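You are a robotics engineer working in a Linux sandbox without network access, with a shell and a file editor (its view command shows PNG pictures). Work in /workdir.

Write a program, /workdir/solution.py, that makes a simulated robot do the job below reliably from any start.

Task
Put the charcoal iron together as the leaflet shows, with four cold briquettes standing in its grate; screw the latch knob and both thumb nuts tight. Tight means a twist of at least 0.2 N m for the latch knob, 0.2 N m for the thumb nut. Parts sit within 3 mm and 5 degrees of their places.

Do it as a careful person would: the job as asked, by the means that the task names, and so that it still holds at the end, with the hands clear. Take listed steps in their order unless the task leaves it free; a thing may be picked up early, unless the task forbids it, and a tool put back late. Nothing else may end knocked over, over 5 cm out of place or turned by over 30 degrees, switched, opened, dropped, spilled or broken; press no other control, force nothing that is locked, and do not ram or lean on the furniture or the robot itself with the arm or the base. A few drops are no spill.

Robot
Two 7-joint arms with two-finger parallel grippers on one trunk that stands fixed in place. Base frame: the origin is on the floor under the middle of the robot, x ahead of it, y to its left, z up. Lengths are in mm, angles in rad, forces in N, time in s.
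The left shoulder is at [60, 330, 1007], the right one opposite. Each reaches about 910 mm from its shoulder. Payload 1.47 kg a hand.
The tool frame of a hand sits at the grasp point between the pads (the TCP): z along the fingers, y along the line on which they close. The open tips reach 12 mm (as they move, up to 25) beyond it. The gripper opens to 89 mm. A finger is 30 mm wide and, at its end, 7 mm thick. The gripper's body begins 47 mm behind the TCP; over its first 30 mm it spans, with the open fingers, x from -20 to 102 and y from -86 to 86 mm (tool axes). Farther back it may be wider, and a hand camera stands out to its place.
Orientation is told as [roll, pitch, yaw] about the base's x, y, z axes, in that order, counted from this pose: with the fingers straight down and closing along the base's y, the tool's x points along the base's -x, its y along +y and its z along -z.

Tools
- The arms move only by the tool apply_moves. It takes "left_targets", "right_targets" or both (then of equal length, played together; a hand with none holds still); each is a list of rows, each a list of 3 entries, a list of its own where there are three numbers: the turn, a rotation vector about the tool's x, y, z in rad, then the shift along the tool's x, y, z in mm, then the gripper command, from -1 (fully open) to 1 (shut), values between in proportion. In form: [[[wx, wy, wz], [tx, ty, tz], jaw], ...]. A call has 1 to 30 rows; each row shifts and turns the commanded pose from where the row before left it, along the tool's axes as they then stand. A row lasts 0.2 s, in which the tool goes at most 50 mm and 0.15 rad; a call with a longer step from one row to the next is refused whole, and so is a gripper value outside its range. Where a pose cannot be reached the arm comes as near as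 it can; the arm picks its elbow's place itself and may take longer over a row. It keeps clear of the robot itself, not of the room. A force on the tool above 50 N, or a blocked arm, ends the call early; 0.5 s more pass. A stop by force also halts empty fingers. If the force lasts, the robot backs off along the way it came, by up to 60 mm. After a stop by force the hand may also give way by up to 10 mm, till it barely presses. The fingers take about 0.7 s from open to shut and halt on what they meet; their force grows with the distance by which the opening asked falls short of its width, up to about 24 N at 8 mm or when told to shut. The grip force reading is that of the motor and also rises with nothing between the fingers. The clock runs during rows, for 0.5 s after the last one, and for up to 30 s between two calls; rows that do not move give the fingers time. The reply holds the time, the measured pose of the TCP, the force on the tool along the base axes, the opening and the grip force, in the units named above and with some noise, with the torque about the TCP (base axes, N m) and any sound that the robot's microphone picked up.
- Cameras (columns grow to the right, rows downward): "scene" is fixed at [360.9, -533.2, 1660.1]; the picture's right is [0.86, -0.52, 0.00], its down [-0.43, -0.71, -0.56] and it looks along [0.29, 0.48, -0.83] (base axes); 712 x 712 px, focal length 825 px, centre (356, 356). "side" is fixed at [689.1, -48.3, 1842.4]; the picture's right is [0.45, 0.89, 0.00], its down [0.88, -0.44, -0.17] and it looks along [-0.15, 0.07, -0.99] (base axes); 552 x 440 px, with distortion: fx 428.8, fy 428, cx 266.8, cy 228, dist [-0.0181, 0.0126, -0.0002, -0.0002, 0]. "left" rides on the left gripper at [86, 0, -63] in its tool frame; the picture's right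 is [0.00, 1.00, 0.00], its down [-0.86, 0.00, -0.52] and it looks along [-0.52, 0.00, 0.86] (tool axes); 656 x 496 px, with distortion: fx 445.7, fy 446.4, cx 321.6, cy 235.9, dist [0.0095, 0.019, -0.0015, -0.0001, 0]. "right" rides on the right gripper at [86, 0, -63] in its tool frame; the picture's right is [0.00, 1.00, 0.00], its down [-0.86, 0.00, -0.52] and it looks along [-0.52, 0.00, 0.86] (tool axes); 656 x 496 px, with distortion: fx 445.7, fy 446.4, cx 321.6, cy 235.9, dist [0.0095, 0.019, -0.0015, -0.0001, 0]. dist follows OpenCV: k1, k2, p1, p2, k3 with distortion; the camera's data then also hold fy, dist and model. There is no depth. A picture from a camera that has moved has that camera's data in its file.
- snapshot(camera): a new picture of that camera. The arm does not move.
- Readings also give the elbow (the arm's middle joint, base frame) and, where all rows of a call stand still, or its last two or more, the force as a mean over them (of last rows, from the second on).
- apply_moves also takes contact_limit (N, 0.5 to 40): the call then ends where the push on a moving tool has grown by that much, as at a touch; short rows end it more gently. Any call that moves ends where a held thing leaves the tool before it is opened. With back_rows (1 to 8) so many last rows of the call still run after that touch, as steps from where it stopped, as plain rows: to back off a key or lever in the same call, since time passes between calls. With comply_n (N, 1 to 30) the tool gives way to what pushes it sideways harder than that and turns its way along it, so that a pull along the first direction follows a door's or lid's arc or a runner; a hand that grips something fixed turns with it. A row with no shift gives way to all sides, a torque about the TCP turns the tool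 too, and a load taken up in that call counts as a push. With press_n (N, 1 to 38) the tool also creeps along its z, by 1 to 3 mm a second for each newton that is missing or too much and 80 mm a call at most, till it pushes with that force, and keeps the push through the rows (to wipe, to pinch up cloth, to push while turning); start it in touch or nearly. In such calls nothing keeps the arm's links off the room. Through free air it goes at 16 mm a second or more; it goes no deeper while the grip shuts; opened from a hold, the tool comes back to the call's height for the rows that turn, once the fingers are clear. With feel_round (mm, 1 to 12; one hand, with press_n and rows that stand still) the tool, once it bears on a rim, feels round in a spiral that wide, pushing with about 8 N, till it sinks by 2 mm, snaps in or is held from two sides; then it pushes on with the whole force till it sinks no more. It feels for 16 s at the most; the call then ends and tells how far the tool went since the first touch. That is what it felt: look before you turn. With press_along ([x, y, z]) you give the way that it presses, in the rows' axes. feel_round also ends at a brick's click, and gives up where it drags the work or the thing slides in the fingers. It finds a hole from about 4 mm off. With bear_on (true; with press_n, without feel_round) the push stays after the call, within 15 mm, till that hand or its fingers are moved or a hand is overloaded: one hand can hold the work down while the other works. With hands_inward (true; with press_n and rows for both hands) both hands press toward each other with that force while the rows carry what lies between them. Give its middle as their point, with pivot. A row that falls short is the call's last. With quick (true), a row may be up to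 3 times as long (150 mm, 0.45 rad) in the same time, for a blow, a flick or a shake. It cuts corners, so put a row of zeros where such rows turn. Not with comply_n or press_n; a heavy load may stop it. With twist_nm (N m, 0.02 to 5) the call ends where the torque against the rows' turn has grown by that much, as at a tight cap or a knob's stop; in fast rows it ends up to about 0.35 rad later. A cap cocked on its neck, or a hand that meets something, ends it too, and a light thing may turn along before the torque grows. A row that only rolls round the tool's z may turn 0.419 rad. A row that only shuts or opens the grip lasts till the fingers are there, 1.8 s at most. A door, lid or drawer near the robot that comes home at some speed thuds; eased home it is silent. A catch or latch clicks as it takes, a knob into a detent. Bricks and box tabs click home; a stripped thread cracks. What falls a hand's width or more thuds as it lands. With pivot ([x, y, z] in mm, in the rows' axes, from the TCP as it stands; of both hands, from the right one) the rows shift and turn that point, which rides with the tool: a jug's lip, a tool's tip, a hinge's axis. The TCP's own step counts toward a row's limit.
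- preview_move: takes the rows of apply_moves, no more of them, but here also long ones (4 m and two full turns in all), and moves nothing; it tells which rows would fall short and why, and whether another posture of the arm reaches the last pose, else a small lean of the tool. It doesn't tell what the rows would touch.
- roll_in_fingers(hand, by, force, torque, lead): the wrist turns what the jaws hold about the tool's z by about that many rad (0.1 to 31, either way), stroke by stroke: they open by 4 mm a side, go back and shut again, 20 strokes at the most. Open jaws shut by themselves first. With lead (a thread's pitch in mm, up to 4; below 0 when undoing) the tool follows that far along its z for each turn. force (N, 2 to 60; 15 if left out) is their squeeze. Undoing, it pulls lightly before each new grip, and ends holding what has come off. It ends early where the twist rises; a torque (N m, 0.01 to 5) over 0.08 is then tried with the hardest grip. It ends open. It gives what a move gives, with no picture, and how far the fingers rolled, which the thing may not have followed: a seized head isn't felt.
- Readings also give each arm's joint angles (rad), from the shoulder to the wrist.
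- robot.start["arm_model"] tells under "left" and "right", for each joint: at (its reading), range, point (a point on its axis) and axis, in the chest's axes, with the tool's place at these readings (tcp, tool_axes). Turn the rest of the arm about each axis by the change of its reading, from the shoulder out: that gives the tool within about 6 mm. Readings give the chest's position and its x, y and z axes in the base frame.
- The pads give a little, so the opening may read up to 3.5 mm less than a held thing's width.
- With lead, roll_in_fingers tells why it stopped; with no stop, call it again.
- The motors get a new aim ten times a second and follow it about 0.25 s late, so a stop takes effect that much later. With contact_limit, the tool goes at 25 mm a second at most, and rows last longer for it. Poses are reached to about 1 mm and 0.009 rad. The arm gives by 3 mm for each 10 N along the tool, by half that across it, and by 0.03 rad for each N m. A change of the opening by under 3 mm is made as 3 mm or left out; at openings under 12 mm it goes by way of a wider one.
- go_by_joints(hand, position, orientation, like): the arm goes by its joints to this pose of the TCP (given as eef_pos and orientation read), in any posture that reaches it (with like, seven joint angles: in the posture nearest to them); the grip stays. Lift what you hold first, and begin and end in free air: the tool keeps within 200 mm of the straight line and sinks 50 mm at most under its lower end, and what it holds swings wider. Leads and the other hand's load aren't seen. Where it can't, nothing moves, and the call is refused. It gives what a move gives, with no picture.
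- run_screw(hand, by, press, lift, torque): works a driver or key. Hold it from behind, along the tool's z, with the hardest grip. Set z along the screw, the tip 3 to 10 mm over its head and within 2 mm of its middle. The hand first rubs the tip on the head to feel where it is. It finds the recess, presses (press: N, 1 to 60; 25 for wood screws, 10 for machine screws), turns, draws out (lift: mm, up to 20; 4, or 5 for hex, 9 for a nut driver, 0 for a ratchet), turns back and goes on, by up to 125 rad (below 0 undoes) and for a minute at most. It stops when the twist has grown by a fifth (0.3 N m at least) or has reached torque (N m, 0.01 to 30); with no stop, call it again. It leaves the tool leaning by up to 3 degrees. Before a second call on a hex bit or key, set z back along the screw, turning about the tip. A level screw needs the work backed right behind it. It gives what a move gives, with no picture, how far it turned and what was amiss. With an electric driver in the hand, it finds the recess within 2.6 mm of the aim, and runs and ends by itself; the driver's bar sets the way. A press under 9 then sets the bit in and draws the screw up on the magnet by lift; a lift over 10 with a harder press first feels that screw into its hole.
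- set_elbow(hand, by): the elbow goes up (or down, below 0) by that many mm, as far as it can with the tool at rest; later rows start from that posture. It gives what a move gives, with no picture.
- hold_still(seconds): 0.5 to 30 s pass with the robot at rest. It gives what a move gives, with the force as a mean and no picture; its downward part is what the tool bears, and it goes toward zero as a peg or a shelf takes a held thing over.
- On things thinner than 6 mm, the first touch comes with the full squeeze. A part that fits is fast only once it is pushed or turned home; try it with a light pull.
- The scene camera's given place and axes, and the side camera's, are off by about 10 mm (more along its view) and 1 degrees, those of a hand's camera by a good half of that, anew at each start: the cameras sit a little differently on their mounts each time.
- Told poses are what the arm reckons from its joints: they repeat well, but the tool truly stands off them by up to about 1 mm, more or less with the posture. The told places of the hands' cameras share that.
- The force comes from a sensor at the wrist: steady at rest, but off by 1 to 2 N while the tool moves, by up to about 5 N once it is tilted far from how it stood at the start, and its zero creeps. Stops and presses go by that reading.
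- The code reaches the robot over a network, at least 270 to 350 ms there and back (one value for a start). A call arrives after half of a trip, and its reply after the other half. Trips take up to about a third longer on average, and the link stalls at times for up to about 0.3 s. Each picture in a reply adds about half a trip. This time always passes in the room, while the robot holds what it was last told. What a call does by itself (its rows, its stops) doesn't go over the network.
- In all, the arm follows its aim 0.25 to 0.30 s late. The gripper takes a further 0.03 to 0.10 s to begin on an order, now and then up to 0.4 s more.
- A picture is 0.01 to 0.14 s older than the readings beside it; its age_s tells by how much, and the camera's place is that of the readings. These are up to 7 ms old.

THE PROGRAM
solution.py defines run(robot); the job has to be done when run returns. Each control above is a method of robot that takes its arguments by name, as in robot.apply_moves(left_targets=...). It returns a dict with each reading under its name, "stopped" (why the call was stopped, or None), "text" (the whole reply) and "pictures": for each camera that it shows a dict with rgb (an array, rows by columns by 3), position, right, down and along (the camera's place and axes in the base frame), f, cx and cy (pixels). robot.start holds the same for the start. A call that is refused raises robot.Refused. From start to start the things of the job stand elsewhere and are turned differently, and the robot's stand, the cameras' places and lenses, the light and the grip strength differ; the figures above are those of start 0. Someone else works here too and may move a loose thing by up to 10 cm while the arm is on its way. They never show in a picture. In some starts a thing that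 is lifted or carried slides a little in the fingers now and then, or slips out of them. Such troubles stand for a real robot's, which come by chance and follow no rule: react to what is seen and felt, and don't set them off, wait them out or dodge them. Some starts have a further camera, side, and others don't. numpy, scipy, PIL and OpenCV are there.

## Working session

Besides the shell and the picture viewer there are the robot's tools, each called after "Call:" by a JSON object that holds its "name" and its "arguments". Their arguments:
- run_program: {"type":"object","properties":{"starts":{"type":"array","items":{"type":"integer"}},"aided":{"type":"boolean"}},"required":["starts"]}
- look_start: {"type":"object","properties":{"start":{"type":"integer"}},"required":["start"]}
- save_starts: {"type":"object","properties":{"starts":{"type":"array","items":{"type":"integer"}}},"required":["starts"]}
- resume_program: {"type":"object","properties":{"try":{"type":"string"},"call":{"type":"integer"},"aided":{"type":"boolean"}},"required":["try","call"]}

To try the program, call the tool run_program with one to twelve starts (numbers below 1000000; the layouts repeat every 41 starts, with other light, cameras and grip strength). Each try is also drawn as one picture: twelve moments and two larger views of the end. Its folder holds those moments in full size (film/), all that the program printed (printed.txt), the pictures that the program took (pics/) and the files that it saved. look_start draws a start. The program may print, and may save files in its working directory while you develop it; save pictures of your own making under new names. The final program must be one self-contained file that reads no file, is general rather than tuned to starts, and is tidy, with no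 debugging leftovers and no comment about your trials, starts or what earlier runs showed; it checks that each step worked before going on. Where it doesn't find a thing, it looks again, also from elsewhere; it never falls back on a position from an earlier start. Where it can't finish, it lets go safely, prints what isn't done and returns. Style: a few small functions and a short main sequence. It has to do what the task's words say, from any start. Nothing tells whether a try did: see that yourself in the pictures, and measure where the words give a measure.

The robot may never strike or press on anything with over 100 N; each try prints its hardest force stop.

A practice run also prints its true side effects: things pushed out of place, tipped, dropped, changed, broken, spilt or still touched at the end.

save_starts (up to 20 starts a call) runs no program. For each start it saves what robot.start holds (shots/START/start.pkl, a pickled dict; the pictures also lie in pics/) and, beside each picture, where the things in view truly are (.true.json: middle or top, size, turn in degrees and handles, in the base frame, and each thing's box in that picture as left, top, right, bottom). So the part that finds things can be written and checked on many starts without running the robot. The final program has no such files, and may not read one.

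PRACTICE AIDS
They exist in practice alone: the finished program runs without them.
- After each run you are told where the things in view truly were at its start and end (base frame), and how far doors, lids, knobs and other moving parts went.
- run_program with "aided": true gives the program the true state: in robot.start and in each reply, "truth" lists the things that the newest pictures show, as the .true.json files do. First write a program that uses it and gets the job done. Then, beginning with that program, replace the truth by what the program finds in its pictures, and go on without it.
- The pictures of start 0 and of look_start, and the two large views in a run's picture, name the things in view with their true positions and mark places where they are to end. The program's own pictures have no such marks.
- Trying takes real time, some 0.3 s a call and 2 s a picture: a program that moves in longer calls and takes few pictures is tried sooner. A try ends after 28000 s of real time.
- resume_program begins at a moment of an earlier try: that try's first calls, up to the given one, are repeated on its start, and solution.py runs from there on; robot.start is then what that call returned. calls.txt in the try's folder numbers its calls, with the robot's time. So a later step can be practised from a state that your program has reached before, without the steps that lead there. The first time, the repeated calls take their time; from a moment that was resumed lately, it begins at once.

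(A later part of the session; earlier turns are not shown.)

```bash
cd /workdir; ls dev dev/src; wc -l dev/src/*.py
```

```text
dev:
__pycache__
base.py
build.py
c1.py
d1.py
d2.py
d3.py
d4.py
data.py
ex.py
fix0.pkl
kin.py
load0.py
mont.py
o1.py
par.py
par0.pkl
rep.py
s1.py
s2.py
sol.py
src
t1.py
truth.py
tune.py
tune2.py
vis0.py

dev/src:
1_geometry.py
2_models.py
3_vision.py
4_finding.py
5_arm.py
6_planning.py
7_bench.py
8_steps.py
  171 dev/src/1_geometry.py
  164 dev/src/2_models.py
  199 dev/src/3_vision.py
  108 dev/src/4_finding.py
  217 dev/src/5_arm.py
  136 dev/src/6_planning.py
  130 dev/src/7_bench.py
  244 dev/src/8_steps.py
 1369 total
```

```bash
cd /workdir; cat dev/src/1_*.py dev/src/2_*.py
```

```text
"""Assembles the charcoal iron in the order of its leaflet.

Poses are 4 x 4 matrices in the base frame, lengths are in mm. Every part has a model made of
convex solids, which is fitted to the edges in the hand cameras' pictures and also serves to
plan grasps and paths that touch nothing else.
"""
import itertools
from collections import namedtuple
from functools import lru_cache

import cv2
import numpy as np
from numpy.linalg import inv, norm
from scipy.interpolate import CubicSpline
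from scipy.spatial import ConvexHull
from scipy.spatial.transform import Rotation


class Setback(Exception):
    """A step did not work and may be tried again."""


# ---------------------------------------------------------------- geometry

def pose(shift=(0, 0, 0), turn=(0, 0, 0)):
    matrix = np.eye(4)
    matrix[:3, :3] = Rotation.from_rotvec(turn).as_matrix()
    matrix[:3, 3] = shift
    return matrix


def frame(axes, origin):
    return pose(origin, Rotation.from_matrix(np.transpose(axes)).as_rotvec())


def at(x=0.0, y=0.0, z=0.0):
    return pose((x, y, z))


def spun(axis, degrees):
    return pose(turn=np.eye(3)["xyz".index(axis)] * np.radians(degrees))


def vector(matrix):
    """Shift and rotation vector of a pose."""
    return np.r_[matrix[:3, 3], Rotation.from_matrix(matrix[:3, :3]).as_rotvec()]


def moved(matrix, points):
    return points @ matrix[:3, :3].T + matrix[:3, 3]


def lean(matrix):
    """Degrees between a pose's z axis and the vertical."""
    return np.degrees(np.arccos(np.clip(matrix[2, 2], -1, 1)))


def heading(matrix):
    return np.degrees(np.arctan2(matrix[1, 0], matrix[0, 0]))


def ramp(value, low, high):
    return np.clip((value - low) / (high - low), 0, 1)


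def circle(radius, x=0.0, y=0.0, corners=24):
    angle = np.arange(corners) * 2 * np.pi / corners
    return np.c_[x + radius * np.cos(angle), y + radius * np.sin(angle)]


def prism(outline, bottom, top):
    return np.array([(x, y, z) for x, y in outline for z in (bottom, top)])


def box(x0, x1, y0, y1, z0, z1):
    return np.array(list(itertools.product((x0, x1), (y0, y1), (z0, z1))), float)


def lathe(profile, x=0.0):
    return np.array([(*point, z) for radius, z in profile for point in circle(radius, x)])


def rounded(length, width, radius):
    return np.concatenate([circle(radius, a * (length / 2 - radius), b * (width / 2 - radius))
                           for a in (1, -1) for b in (1, -1)])


def boat(stations, half_widths):
    x = np.linspace(stations[0], stations[-1], 20)
    y = CubicSpline(stations, half_widths)(x)
    return np.r_[np.c_[x, y], np.c_[x, -y]]


def skin(corners, spacing):
    """Points about that far apart on the surface of a convex solid."""
    points = []
    for triangle in corners[ConvexHull(corners).simplices]:
        steps = int(2 * np.ptp(triangle, axis=0).max() / spacing) + 1
        a, b = np.tril_indices(steps + 1)
        points.append(np.c_[steps - a, a - b, b] / steps @ triangle)
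    points = np.concatenate(points)
    return np.r_[corners, points[np.unique(np.round(points / spacing), axis=0, return_index=True)[1]]]


BRASS, DARK, BROWN, STEEL, WOOD, PAPER = range(6)
EDGE = np.dtype([("point", float, 3), ("along", float, 3), ("faces", float, (2, 3)),
                 ("length", float), ("colour", int), ("solid", int)])


class Shape:
    """Convex solids as (colour, corners), with round holes as (radius, x, y, z, facing)."""

    def __init__(self, solids, holes=(), spacing=3.0):
        hulls = [ConvexHull(corners) for _, corners in solids]
        planes = [np.unique(hull.equations.round(4), axis=0) for hull in hulls]
        self.planes = np.concatenate(planes)
        self.first = np.cumsum([0] + [len(p) for p in planes[:-1]])
        self.colours = np.array([colour for colour, _ in solids])
        self.solids = [hull.points[hull.vertices] for hull in hulls]
        self.corners = np.concatenate(self.solids)
        self.middle = (self.corners.min(0) + self.corners.max(0)) / 2
        self.radius = norm(self.corners - self.middle, axis=1).max()
        edges = np.array([(*edge, self.colours[k], k) for k, hull in enumerate(hulls)
                          for edge in self._hull_edges(hull, spacing)], EDGE)
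        rims = [((x + radius * c, y + radius * s, z), (-s, c, 0), [(0, 0, facing)] * 2, radius / 2, 0, -1)
                for radius, x, y, z, facing in holes for c, s in circle(1, corners=12)]
        self.edges = np.r_[edges[~self._seams(edges)], np.array(rims, EDGE)]

    @staticmethod
    def _hull_edges(hull, spacing):
        for face, neighbours in enumerate(hull.neighbors):
            for k, other in enumerate(neighbours):
                normals = hull.equations[[face, other], :3]
                if other > face and normals[0] @ normals[1] < 0.99999:
                    a, b = hull.points[np.delete(hull.simplices[face], k)]
                    length = norm(b - a)
                    count = max(1, round(length / spacing))
                    for i in range(count):
                        yield a + (b - a) * (i + 0.5) / count, (b - a) / length, normals, length / count

    def _seams(self, edges):
        """Which edges only mark where one solid runs on into another."""
        across = edges["faces"][:, 0] - edges["faces"][:, 1]
        across *= 0.3 / norm(across, axis=1, keepdims=True)
        inside = edges["point"] - 0.05 * edges["faces"].sum(1)
        foreign = np.arange(len(self.first)) != edges["solid"][:, None]
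        return (((self.gaps(inside + across) < 0) | (self.gaps(inside - across) < 0)) & foreign).any(1)

    def gaps(self, points):
        """How far each point lies outside each solid, below 0 when inside."""
        return np.maximum.reduceat(points @ self.planes[:, :3].T + self.planes[:, 3], self.first, 1)

    def entries(self, eye, points, swell=-0.03):
        """Where the ray from the eye (0) to each point (1) enters each solid; inf for a miss."""
        near = self.planes[:, :3] @ eye + self.planes[:, 3] - swell
        far = points @ self.planes[:, :3].T + self.planes[:, 3] - swell
        crossing = near / (near - far + 1e-12)
        enter = np.maximum.reduceat(np.where(far < near, crossing, 0), self.first, 1)
        leave = np.minimum.reduceat(np.where(far < near, 9, crossing), self.first, 1)
        return np.where(enter < leave, enter, np.inf)

    def seen_from(self, eye):
        """The edges that show from a point, and which of them are outlines."""
        edges = self.edges
        front = np.einsum("nij,nj->ni", edges["faces"], eye - edges["point"]) > 0
        sharp = (edges["faces"][:, 0] * edges["faces"][:, 1]).sum(1) < 0.75
        outline = front[:, 0] != front[:, 1]
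        shown = outline | (front[:, 0] & (sharp | (edges["solid"] < 0)))
        shown[shown] = self.entries(eye, edges["point"][shown]).min(1) > 0.997
        return edges[shown], outline[shown]

# ---------------------------------------------------------------- the parts and the hand

CAMERA = pose((86.7, -0.7, -62.8), np.radians((-24.42, -24.42, 87.53)))
TABLE, BOARD_THICKNESS = 740.0, 12.0
RIM, LID_THICKNESS = 70.0, 3.0
NOSE_STUD, REAR_PIN, LID_STUDS, STUD_TOP = 89.0, -119.9, (-95.5, 34.5), 98.0
RINGS = (-74.2, -38.2, 33.8, 69.8)


def stud(x, radius, bottom, top):
    return lathe([(radius, bottom), (radius, top - 1), (radius - 1, top)], x)


def board_shape():
    pegs = [lathe([(4, 0), (4, 12)]) + (x, -118, 0) for x in (-125, -65)]
    rails = [box(x - 5, x + 5, 22, 68, 0, 9) for x in (242, 338)]
    return Shape([(WOOD, box(-430, 430, -160, 160, -BOARD_THICKNESS, 0))] + [(BROWN, rest) for rest in pegs + rails], spacing=8)


def body_shape():
    stations = (-126.6, -50, 0, 50, 90, 123.7)
    widths = np.array((58.8, 62.8, 58.5, 44.1, 24.3, 1.9))
    width = CubicSpline(stations, widths)

    def wall(profile, side):
        return np.array([(x, side * (width(x) - inset), z) for x, z in profile for inset in (0, 5.55)])

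    def block(*ends):
        return np.array([(x, side * width(x), z) for x in ends for side in (1, -1) for z in (8, RIM)])

    teeth = -99.5 + 16 * np.arange(11)
    profiles = [[(x - 8, 8), (x + 8, 8), (x - 8, 61), (x + 8, 61), (x - 2.25, RIM), (x + 2.25, RIM)] for x in teeth]
    profiles += [[(-114.1, 8), (-114.1, RIM), (-107.5, 8), (-107.5, 61)],
                 [(68.5, 8), (68.5, 61), (74.25, RIM), (90, RIM), (90, 8)], [(90, 8), (90, RIM), (106.5, 8), (106.5, RIM)]]
    brass = [prism(boat((-127.7, *stations[1:-1], 124.5), widths + 1), 0, 10), block(-126.6, -114.1),
             block(106.5, 123.7), stud(NOSE_STUD, 4, 8, 85), stud(REAR_PIN, 3, RIM, 80)]
    return Shape([(BRASS, solid) for solid in brass + [wall(p, side) for p in profiles for side in (1, -1)]])


def lid_shape():
    plate = prism(boat((-127.1, -50, 0, 50, 90, 127.6), (60.4, 64, 59.8, 45.9, 26.5, 1.4)), 0, LID_THICKNESS)
    bead = prism(boat((-124.2, -50, 0, 50, 90, 121.4), (56.4, 60, 55.8, 41.9, 22.5, 0.3)), LID_THICKNESS, 3.3)
    solids = [(BRASS, plate), (BRASS, bead), (BRASS, lathe([(12, 3), (12, 16)], np.mean(LID_STUDS)))]
    for x in LID_STUDS:
        solids += [(BRASS, lathe([(8, 3), (8, 16)], x)), (STEEL, stud(x, 4, 16, STUD_TOP))]
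    return Shape(solids, [(4.6, NOSE_STUD, 0, 3.4, 1), (3.8, REAR_PIN, 0, 3.4, 1)])


def grate_shape():
    plate = prism(boat((-93.4, -30, 20, 60, 93.5), (53.3, 55.6, 51.2, 40, 24.5)), 3, 8)
    solids = [plate, box(-13.7, 9.3, -5.7, 5.7, 8, 45.3)] + [lathe([(17, 8), (17, 13)], x) for x in RINGS]
    vents = [(4.9, -80.2 + 19 * k, side * (36 if k < 7 else 31), 8, 1) for k in range(8) for side in (1, -1)]
    return Shape([(DARK, solid) for solid in solids], vents + [(15.6, x, 0, 13, 1) for x in RINGS])


def bar_shape(colour, length, width, corner, height):
    return Shape([(colour, prism(rounded(length, width, corner), 0, height))],
                 [(4.55, x, 0, z, facing) for x in (-65, 65) for z, facing in ((0, -1), (height, 1))])


def turned_shape(sections, bore, *ends):
    return Shape([(colour, lathe(profile)) for colour, profile in sections],
                 [(bore, 0, 0, z, 1 if z else -1) for z in ends], spacing=2.5)


SHAPES = {
    "board": board_shape(),
    "leaflet": Shape([(PAPER, moved(at(z=9.5) @ spun("x", -31), box(-210, 210, 0, 1, 0, 297)))], spacing=8),
    "body": body_shape(),
    "lid": lid_shape(),
    "grate": grate_shape(),
    "shield": bar_shape(STEEL, 160, 50, 18, 3),
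    "handle": bar_shape(BROWN, 164, 28, 12, 22),
    "briquette": turned_shape([(DARK, [(12, 0), (13.3, 0.6), (13.9, 2), (13.9, 38), (13.3, 39.4), (12, 40)])], 3.5, 0, 40),
    "knob": turned_shape([(BRASS, [(8.6, 0), (8.6, 11.7), (4.7, 18)]),
                          (BROWN, [(4.7, 18), (13.8, 21), (13.8, 33), (4.7, 37)])], 4.2, 0),
    "pillar": turned_shape([(BRASS, [(9.9, 0), (9.9, 4.7), (7.8, 7.5)]), (BRASS, [(7.8, 37.5), (9.9, 40.3), (9.9, 45)]),
                            (BRASS, [(7.8, 7.5), (9.3, 15), (10, 22.5), (9.3, 30), (7.8, 37.5)])], 4.1, 0, 45),
    "nut": turned_shape([(BRASS, [(7, 0), (7, 4.5)]), (BRASS, [(13.5, 4.5), (13.5, 14)])], 3.8, 0, 14),
}


def tip(width):
    """How far the finger tips reach beyond the TCP."""
    return np.sqrt(55 ** 2 - (width / 2 - 8.5) ** 2) - 29.7


def finger_solids(width):
    out, back = 55 - 0.15 * width, -63 - 0.16 * width
    linkage = [(x, y, z) for x in (-12, 12) for y, z in ((3, -37), (18, -37), (out, back), (out, -85), (0, -85))]
    solids = [box(-15.5, 15.5, 0, 7.5, -40, 0), box(-8, 8, 0, 14, -45, -12), np.array(linkage)]
    return [(solid + (0, width / 2, tip(width))) * (1, side, 1) for solid in solids for side in (1, -1)]


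@lru_cache(None)
def fingers(width):
    return Shape([(DARK, solid) for solid in finger_solids(width)], spacing=50)


@lru_cache(None)
def hand_points(width):
    """Points all over the hand, its camera and the wrist, in the tool frame."""
    palm = np.r_[box(-24, 24, -50, 50, -50, -45), box(-37, 37, -50, 50, -150, -145)]
    camera = np.r_[moved(CAMERA, box(-13, 13, -9, 17, -30, -4)), box(30, 40, -10, 10, -128, -116)]
    solids = finger_solids(width) + [camera, box(-59, -30, -25, 25, -118, -81), palm, lathe([(42, -270), (42, -150)])]
    spacings = [3.5] * 4 + [6] * 4 + [8, 20]
    return np.concatenate([skin(*pair) for pair in zip(solids, spacings)]).astype(np.float32)


class Thing:
    """A part, or another thing on the table, and where it is taken to be."""

    def __init__(self, kind, place):
        self.kind, self.shape, self.pose = kind, SHAPES[kind], place
        self.loose = kind not in ("board", "leaflet", "body")
        self._drawn = None, None

    def middle(self):
        return moved(self.pose, self.shape.middle)

    def tops(self):
        """The cells of a room that the thing covers, and its height in each."""
        if self._drawn[0] is not self.pose:
            cells = Room.cells(moved(self.pose, self.shape.corners))
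            window = tuple(slice(axis.min(), axis.max() + 2) for axis in cells)
            x, y = np.mgrid[window]
            ground = moved(inv(self.pose), np.c_[x.ravel(), y.ravel(), 0 * x.ravel()] + Room.CORNER)
            eye = moved(inv(self.pose), self.middle() * (1, 1, 0) + (0, 0, 1e6))
            depths = [self.shape.entries(eye, part, 0).min(1) for part in np.array_split(ground, 20)]
            self._drawn = self.pose, (window, 1e6 * (1 - np.concatenate(depths).reshape(x.shape)))
        return self._drawn[1]


class Room:
    """How high the table and the things on it stand, millimetre by millimetre."""
    CORNER, SIZE = np.array([0, -900, 0]), (1300, 1800)

    def __init__(self, table, things):
        self.table = table
        self.heights = {0: np.full(self.SIZE, table, np.float32)}
        for thing in things:
            window, tops = thing.tops()
            self.heights[0][window] = np.maximum(self.heights[0][window], tops[:self.SIZE[0] - window[0].start])

    @classmethod
    def cells(cls, points):
        return tuple(np.clip((points[..., k] - (cls.CORNER[k] - 0.5)).astype(np.int32), 0, cls.SIZE[k] - 2) for k in (0, 1))

    def height(self, points, margin=0):
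        """The greatest height within a margin of each point."""
        if margin not in self.heights:
            disc = cv2.getStructuringElement(cv2.MORPH_ELLIPSE, (5, 5))
            self.heights[margin] = cv2.dilate(self.heights[0], disc, iterations=margin // 2)
        return self.heights[margin][self.cells(points)]

    def gaps(self, poses, points, margin):
        """For each pose, how far its points could sink before one comes within the margin of something."""
        gaps = []
        for some in np.array_split(np.asarray(poses, np.float32).reshape(-1, 4, 4), np.size(poses) // 3200 + 1):
            placed = points.astype(np.float32) @ some[:, :3, :3].transpose(0, 2, 1) + some[:, None, :3, 3]
            gaps.append((placed[..., 2] - self.height(placed, margin)).min(1))
        return np.concatenate(gaps)
```

```bash
cd /workdir; cat dev/src/3_*.py dev/src/4_*.py
```

```text
# ---------------------------------------------------------------- fitting models to pictures

WOOD_HUE = 0.19, 0.31
VIEW_SPREAD = np.array([0.1, 0.1, 0.1, 4e-4, 4e-4, 4e-4])


def colour_maps(rgb, cast):
    """Contrast channels, how much each pixel looks like each material, and the cast left on the wood."""
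    smooth = cv2.GaussianBlur(rgb.astype(np.float32), (0, 0), 0.9)
    red, green, blue = np.log(smooth + 14).transpose(2, 0, 1)
    redness, yellowness = red - green - cast[0], green - blue - cast[1]
    dimness = np.percentile(green, 80) - green
    glare = ramp(smooth[..., 1], 232, 246) * ramp(redness, 0.06, 0.03)
    brass = np.maximum(ramp(yellowness - 0.9 * redness, 0.25, 0.4), 0.8 * glare)
    dark = ramp(dimness, 0.55, 0.9) * ramp(yellowness, 0.36, 0.22)
    brown = ramp(redness - 0.55 * yellowness, 0.06, 0.13) * ramp(redness, 0.13, 0.2)
    steel = ramp(yellowness, 0.14, 0.07) * ramp(redness, -0.08, -0.04) * (1 - dark)
    wood = ramp(yellowness, 0.17, 0.24) * (1 - brass) * (1 - brown) * (1 - dark)
    paper = ramp(dimness, 0.3, 0.1) * ramp(yellowness, 0.25, 0.18)
    contrast = np.dstack([(smooth.mean(2) / 255) ** 0.7, 1.5 * redness, 0.7 * yellowness])
    cast = [np.median(np.r_[hue[wood > 0.5] - usual, 0]) for hue, usual in zip((redness, yellowness), WOOD_HUE)]
    return contrast.astype(np.float32), np.stack([brass, dark, brown, steel, wood, paper]).astype(np.float32), cast


def sample(image, pixels):
    pixels = pixels.astype(np.float32)
    return cv2.remap(image, pixels[..., 0], pixels[..., 1], cv2.INTER_LINEAR, borderMode=cv2.BORDER_REPLICATE)


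class View:
    """One picture of a hand camera."""

    def __init__(self, arm, picture):
        self.arm, self.joints, self.width = arm, arm.joints, arm.width
        self.focal = np.array([picture["f"], picture.get("fy", picture["f"])])
        self.centre = np.array([picture["cx"], picture["cy"]])
        lens = np.c_[np.r_[np.diag(self.focal), [[0, 0]]], [*self.centre, 1]]
        rgb = cv2.undistort(picture["rgb"], lens, np.array(picture.get("dist", np.zeros(5)), float))
        self.size = np.array(rgb.shape[1::-1])
        arm.cast = arm.cast or colour_maps(rgb, (0, 0))[2]
        self.contrast, self.materials, _ = colour_maps(rgb, arm.cast)
        self.told = frame([picture["right"], picture["down"], picture["along"]], picture["position"])
        self.update()

    def update(self):
        """Works the arm's present calibration into the poses of tool and camera."""
        self.tool = self.arm.correction(self.joints) @ self.told @ inv(CAMERA)
        self.pose = self.tool @ self.arm.camera()
        self.fingers = fingers(round(self.width)), self.tool

    def project(self, local):
        return local[..., :2] / np.maximum(local[..., 2:], 1) * self.focal + self.centre

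    def shows(self, points, screens):
        """Which points lie in the picture, clear of the fingers and of (shape, pose) screens."""
        local = moved(inv(self.pose), points)
        pixels = self.project(local)
        shown = (local[:, 2] > 45) & (pixels > 9).all(1) & (pixels < self.size - 9).all(1)
        eye = self.pose[:3, 3]
        depths = norm(points - eye, axis=1)
        rays = (points - eye) / depths[:, None]
        for shape, place in (self.fingers, *screens):
            toward = moved(place, shape.middle) - eye
            close = shown & ((rays @ toward) ** 2 > toward @ toward - (shape.radius + 2) ** 2)
            if close.any():
                back = inv(place)
                entries = shape.entries(moved(back, eye), moved(back, points[close]), 0.7).min(1)
                shown[close] = (1 - entries) * depths[close] < 2.5
        return shown

    def uncovered(self, screens):
        """The pixels that show neither the fingers nor one of the screens."""
        mask = np.pad(np.ones(self.size[::-1] - 20, np.float32), 10)
        for shape, place in (self.fingers, *screens):
            for solid in shape.solids:
                points = moved(inv(self.pose) @ place, solid)
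                if points[:, 2].max() > 45:
                    pixels = np.clip(self.project(points), -9000, 9000).astype(np.int32)
                    cv2.fillConvexPoly(mask, cv2.convexHull(pixels), 0)
        return cv2.erode(mask, np.ones((5, 5)))

    def contours(self, shape, place, screens):
        """Visible edges, their points as the camera has them, outward normals and lengths in pixels."""
        local = inv(self.pose) @ place
        edges, outline = shape.seen_from(inv(local)[:3, 3])
        shown = self.shows(moved(place, edges["point"]), screens)
        edges, outline = edges[shown], outline[shown]
        points = moved(local, edges["point"])
        pixels = self.project(points)
        along = self.project(points + 0.1 * edges["along"] @ local[:3, :3].T) - pixels
        outward = self.project(points + 0.1 * edges["faces"].sum(1) @ local[:3, :3].T) - pixels
        scale = norm(along, axis=1) + 1e-9
        normals = np.c_[-along[:, 1], along[:, 0]] / scale[:, None]
        normals *= np.where((normals * outward).sum(1) < 0, -1, 1)[:, None]
        return np.where(outline, edges["colour"], -1), points, normals, 10 * scale * edges["length"]

    def responses(self, colours, pixels, normals, reach):
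        """How much the picture looks like each edge at each pixel step along its normal."""
        lines = pixels[:, None] + normals[:, None] * np.arange(-reach - 3, reach + 4)[:, None]
        profile = sample(self.contrast, lines)
        strength = norm(profile[:, 4:-2] - profile[:, 2:-4], axis=2)
        fitting = np.full_like(strength, 0.55)
        for colour in set(colours) - {-1}:
            inside = sample(self.materials[colour], lines[colours == colour])
            fitting[colours == colour] = (0.3 + 0.7 * inside[:, :-6]) * (1 - 0.6 * inside[:, 6:])
        return strength, fitting

    def match(self, shape, place, screens, reach):
        """For each visible edge: its point, normal, offset to the edge found, weight and length."""
        colours, points, normals, lengths = self.contours(shape, place, screens)
        if not len(points):
            return points, normals, lengths, lengths, lengths
        strength, fitting = self.responses(colours, self.project(points), normals, reach + 1)
        before, here, after = strength[:, :-2], strength[:, 1:-1], strength[:, 2:]
        steps = np.arange(-reach, reach + 1)
        merit = (here >= np.maximum(before, after)) * here / (here + 0.08) * fitting[:, 1:-1]
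        best = np.arange(len(points)), (merit * np.exp(-0.5 * (steps / reach) ** 2)).argmax(1)
        bend = np.minimum(before[best] + after[best] - 2 * here[best], -1e-6)
        offsets = steps[best[1]] + np.clip(0.5 * (before[best] - after[best]) / bend, -0.5, 0.5)
        weights = ramp(here[best], 0.015, 0.06) * (merit[best] > 0) * ramp(fitting[:, 1:-1][best], 0, 0.6)
        return points, normals, offsets, weights, np.minimum(lengths, 12)

    def equations(self, shape, place, screens, reach):
        """Normal equations of the edge offsets for a small move of the shape in the camera's frame."""
        points, normals, offsets, weights, lengths = self.match(shape, place, screens, reach)
        outward = (normals * (self.project(points) - self.centre)).sum(1)
        slope = np.c_[normals * self.focal, -outward] / points[:, 2:]
        rows = np.c_[slope, np.cross(points, slope)]
        weights = weights * lengths / 25 / (1 + (offsets / (0.3 * reach)) ** 2) * min(1, 4 / reach)
        matrix = rows.T @ (rows * weights[:, None])
        trust = inv(np.eye(6) + matrix * VIEW_SPREAD ** 2)
        return trust @ matrix, trust @ rows.T @ (weights * offsets)


def adjoint(matrix):
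    """Carries a small move, as shift and turn, out of a pose's own frame."""
    turn = matrix[:3, :3]
    return np.block([[turn, np.cross(matrix[:3, 3], turn.T).T], [np.zeros((3, 3)), turn]])



def spreads(across, up, tilt, turn):
    """Standard deviations of a pose, from millimetres and degrees."""
    return np.r_[across, across, up, np.radians([tilt, tilt, turn])]


def fit(shape, place, views, screens, reaches, spread, axes=np.eye(4)):
    """The pose near a given one that suits the views best; the spread is told along the axes."""
    centre = at(*moved(place, shape.middle)) @ pose(turn=vector(axes)[3:])
    start = inv(centre) @ place
    change = np.zeros(6)
    for reach in reaches:
        matrix, side = np.diag(spread ** -2.0), -change / spread ** 2
        for view in views:
            lever = adjoint(inv(view.pose) @ centre @ at(*change[:3]))
            rows, offsets = view.equations(shape, place, screens, reach)
            matrix, side = matrix + lever.T @ rows @ lever, side + lever.T @ offsets
        step = np.linalg.solve(matrix, side)
        change = np.r_[change[:3] + step[:3], vector(pose(turn=step[3:]) @ pose(turn=change[3:]))[3:]]
        place = centre @ pose(change[:3], change[3:]) @ start
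    return place


def support(shape, place, views, screens):
    """The share of the shape's visible edges that the views bear out."""
    found, expected = 0, 40
    for view in views:
        _, _, offsets, weights, lengths = view.match(shape, place, screens, 3)
        found += (weights * np.exp(-0.5 * (offsets / 1.1) ** 2)) @ lengths
        expected += lengths.sum()
    return found / expected


def screens_for(things, *left_out):
    return [(thing.shape, thing.pose) for thing in things if thing not in left_out]


def calibrate(arms, things, views, reaches):
    """Fits the cameras' mounts, the joints' offsets and the poses of the things all together."""
    spread = np.r_[np.tile(np.r_[[5] * 3, [0.01] * 3, [0.004] * 6], len(arms)), np.tile(spreads(30, 30, 3, 10), len(things))]
    for reach in reaches:
        matrix, side = np.diag(spread ** -2.0), np.zeros(len(spread))
        side[:12 * len(arms)] = -np.concatenate([arm.calibration for arm in arms]) / spread[:12 * len(arms)] ** 2
        for view, (k, thing) in itertools.product(views, enumerate(things)):
            rows, offsets = view.equations(thing.shape, thing.pose, screens_for(things, thing), reach)
            _, pivots, axes = (array[0] for array in view.arm.chain(view.joints))
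            twists = np.c_[np.cross(pivots, axes), axes][:6].T
            lever = np.c_[-np.eye(6), -adjoint(inv(view.pose)) @ twists, adjoint(inv(view.pose) @ thing.pose)]
            used = np.r_[12 * arms.index(view.arm) + np.arange(12), 12 * len(arms) + 6 * k + np.arange(6)]
            matrix[np.ix_(used, used)] += lever.T @ rows @ lever
            side[used] += lever.T @ offsets
        steps = np.linalg.solve(matrix, side)
        for arm, step in zip(arms, steps[:12 * len(arms)].reshape(-1, 12)):
            arm.calibration += step
        for thing, step in zip(things, steps[12 * len(arms):].reshape(-1, 6)):
            thing.pose = thing.pose @ pose(step[:3], step[3:])
        for view in views:
            view.update()

# ---------------------------------------------------------------- finding things

CELL = 4
GRID = np.stack(np.mgrid[150:1000:CELL, -780:700:CELL], -1).astype(float)
ROUND_PARTS = {"briquette": 4, "knob": 1, "pillar": 2, "nut": 2}
SLICES = {"board": (WOOD, -1, 0), "body": (BRASS, 40, 40), "lid": (BRASS, 1, 3), "grate": (DARK, 6, 8),
          "shield": (STEEL, 1, 12), "handle": (BROWN, 11, 15), "briquette": (DARK, 20, 3),
          "knob": (BROWN, 27, 6), "pillar": (BRASS, 22, 3), "nut": (BRASS, 7, 3)}


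def top_view(views, material, level, screens):
    """How much each cell of the grid, at that height, looks like the material."""
    points = np.dstack([GRID, np.full(GRID.shape[:2], level)])
    total, count = 0.1, 1.5
    for view in views:
        pixels = view.project(moved(inv(view.pose), points))
        shown = sample(view.uncovered(screens), pixels)
        total, count = total + shown * sample(view.materials[material], pixels), count + shown
    return (total / count).astype(np.float32)


def likely_places(kind, views, level, screens, count):
    """Level poses where a slice through the part suits the top view best."""
    material, height, above = SLICES[kind]
    shape, seen = SHAPES[kind], top_view(views, material, level + above, screens)
    reach = int(shape.radius / CELL) + 6
    x, y = np.mgrid[-reach:reach + 1, -reach:reach + 1] * CELL
    turns = [spun("z", yaw) for yaw in np.arange(0, 360, max(3, 450 / shape.radius))]
    if kind in ROUND_PARTS:
        turns = [np.eye(4)] + [spun("z", yaw) @ spun("y", 90) for yaw in range(0, 180, 30)]
    turns, scores = [turn @ at(z=-height) for turn in turns], []
    for turn in turns:
        gaps = shape.gaps(moved(inv(turn), np.c_[x.ravel(), y.ravel(), 0 * x.ravel()]))[:, shape.colours == material].min(1)
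        inside, around = gaps < 0, (gaps > 3) & (gaps < 13)
        scores.append(cv2.filter2D(seen, -1, (inside / inside.sum() - around / around.sum()).reshape(x.shape)))
    best, which = np.max(scores, 0), np.argmax(scores, 0)
    peaks = np.argwhere((best == cv2.dilate(best, np.ones((7, 7)))) & (best > 0.12))
    peaks = sorted(map(tuple, peaks), key=lambda peak: -best[peak])[:count]
    return [at(*GRID[peak], level + above) @ turns[which[peak]] for peak in peaks]


def nearest_views(point, views, screens, count):
    """The closest views that show a point."""
    showing = [view for view in views if view.shows(point[None], screens)[0]]
    return sorted(showing, key=lambda view: norm(view.pose[:3, 3] - point))[:count]


def variants(kind, place, room):
    """Poses to try at a likely place: the ways a round part stands, leans or lies, or small shifts."""
    if kind not in ROUND_PARTS:
        return [place @ at(x, y) @ spun("z", yaw) for x, y, yaw in itertools.product((-5, 0, 5), (-2, 2), (-1, 1))]
    pivot = at(z=SLICES[kind][1])
    guesses = [at(*(place @ pivot)[:3, 3]) @ spun("z", yaw) @ spun("y", tilt) @ inv(pivot)
               for tilt, step in ((0, 360), (30, 90), (60, 45), (90, 30)) for yaw in range(0, 360, step)]
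    return [at(z=-gap) @ guess for gap, guess in zip(room.gaps(guesses, SHAPES[kind].corners, 0), guesses)]


def best_fit(shape, guesses, views, screens):
    """Fits all guesses roughly and the better ones closely. Gives the best support and its pose."""
    for reaches, kept in (((12, 8, 5), 4), ((9, 7, 5, 4, 3, 3), 1)):
        guesses = [fit(shape, guess, views, screens, reaches, spreads(8, 4, 12, 12)) for guess in guesses]
        rated = sorted(((support(shape, guess, views, screens), k) for k, guess in enumerate(guesses)), reverse=True)
        guesses = [guesses[k] for _, k in rated[:kept]]
    return rated[0][0], guesses[0]


def settled(kind, place, views, screens, room):
    """Sets a part that stands nearly upright exactly so; others stay as they were fitted."""
    shape = SHAPES[kind]
    if kind in ("briquette", "pillar") and place[2, 2] < 0:
        place = place @ upended(shape)
    if lean(place) > (12 if kind in ROUND_PARTS else 3):
        return place
    upright = at(*moved(place, shape.middle)) @ spun("z", heading(place)) @ at(*-shape.middle)
    gap = room.gaps(upright, shape.corners, 0)[0]
    upright = at(z=-gap) @ upright if kind in ROUND_PARTS and abs(gap) < 3 else upright
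    return fit(shape, upright, views, screens, (4, 3), spreads(2, 0.2, 0.05, 2))


def upended(shape):
    return at(*shape.middle) @ spun("y", 180) @ at(*-shape.middle)


def candidates(kind, count, views, others, room, hunches=()):
    """Up to so many places apart from one another that look like the part, as (support, pose), best first."""
    shape, screens = SHAPES[kind], screens_for(others)
    level = room.table + BOARD_THICKNESS
    covering = screens_for(thing for thing in others if thing.kind != "board")
    rated, apart = [], []
    for place in [*hunches, *likely_places(kind, views, level, covering, 2 * count + 3)]:
        near = nearest_views(moved(place, shape.middle) + (0, 0, 10), views, screens, 5)
        if len(near) > 1:
            quality, place = best_fit(shape, variants(kind, place, room), near, screens)
            rated.append((quality, settled(kind, place, near, screens, room)))
    for quality, place in sorted(rated, key=lambda pair: -pair[0]):
        if all(norm(moved(place, shape.middle) - moved(other, shape.middle)) > 18 for _, other in apart):
            apart.append((quality, place))
    return apart[:count]


def leaflet_place(board, views, screens):
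    """Where the leaflet stands behind the board."""
    shape, foot = SHAPES["leaflet"], board @ at(0, 225, -BOARD_THICKNESS)
    guesses = [foot @ at(x, y) @ spun("z", yaw) for x in (-30, 0, 30) for y in range(-40, 41, 16) for yaw in (-8, -3, 3, 8)]
    views = sorted(views, key=lambda view: -len(view.contours(shape, foot, screens)[0]))[:4]
    guesses = [fit(shape, guess, views, screens, (20, 12, 8, 4), spreads(20, 1, 0.2, 5)) for guess in guesses]
    return max(guesses, key=lambda guess: support(shape, guess, views, screens))
```

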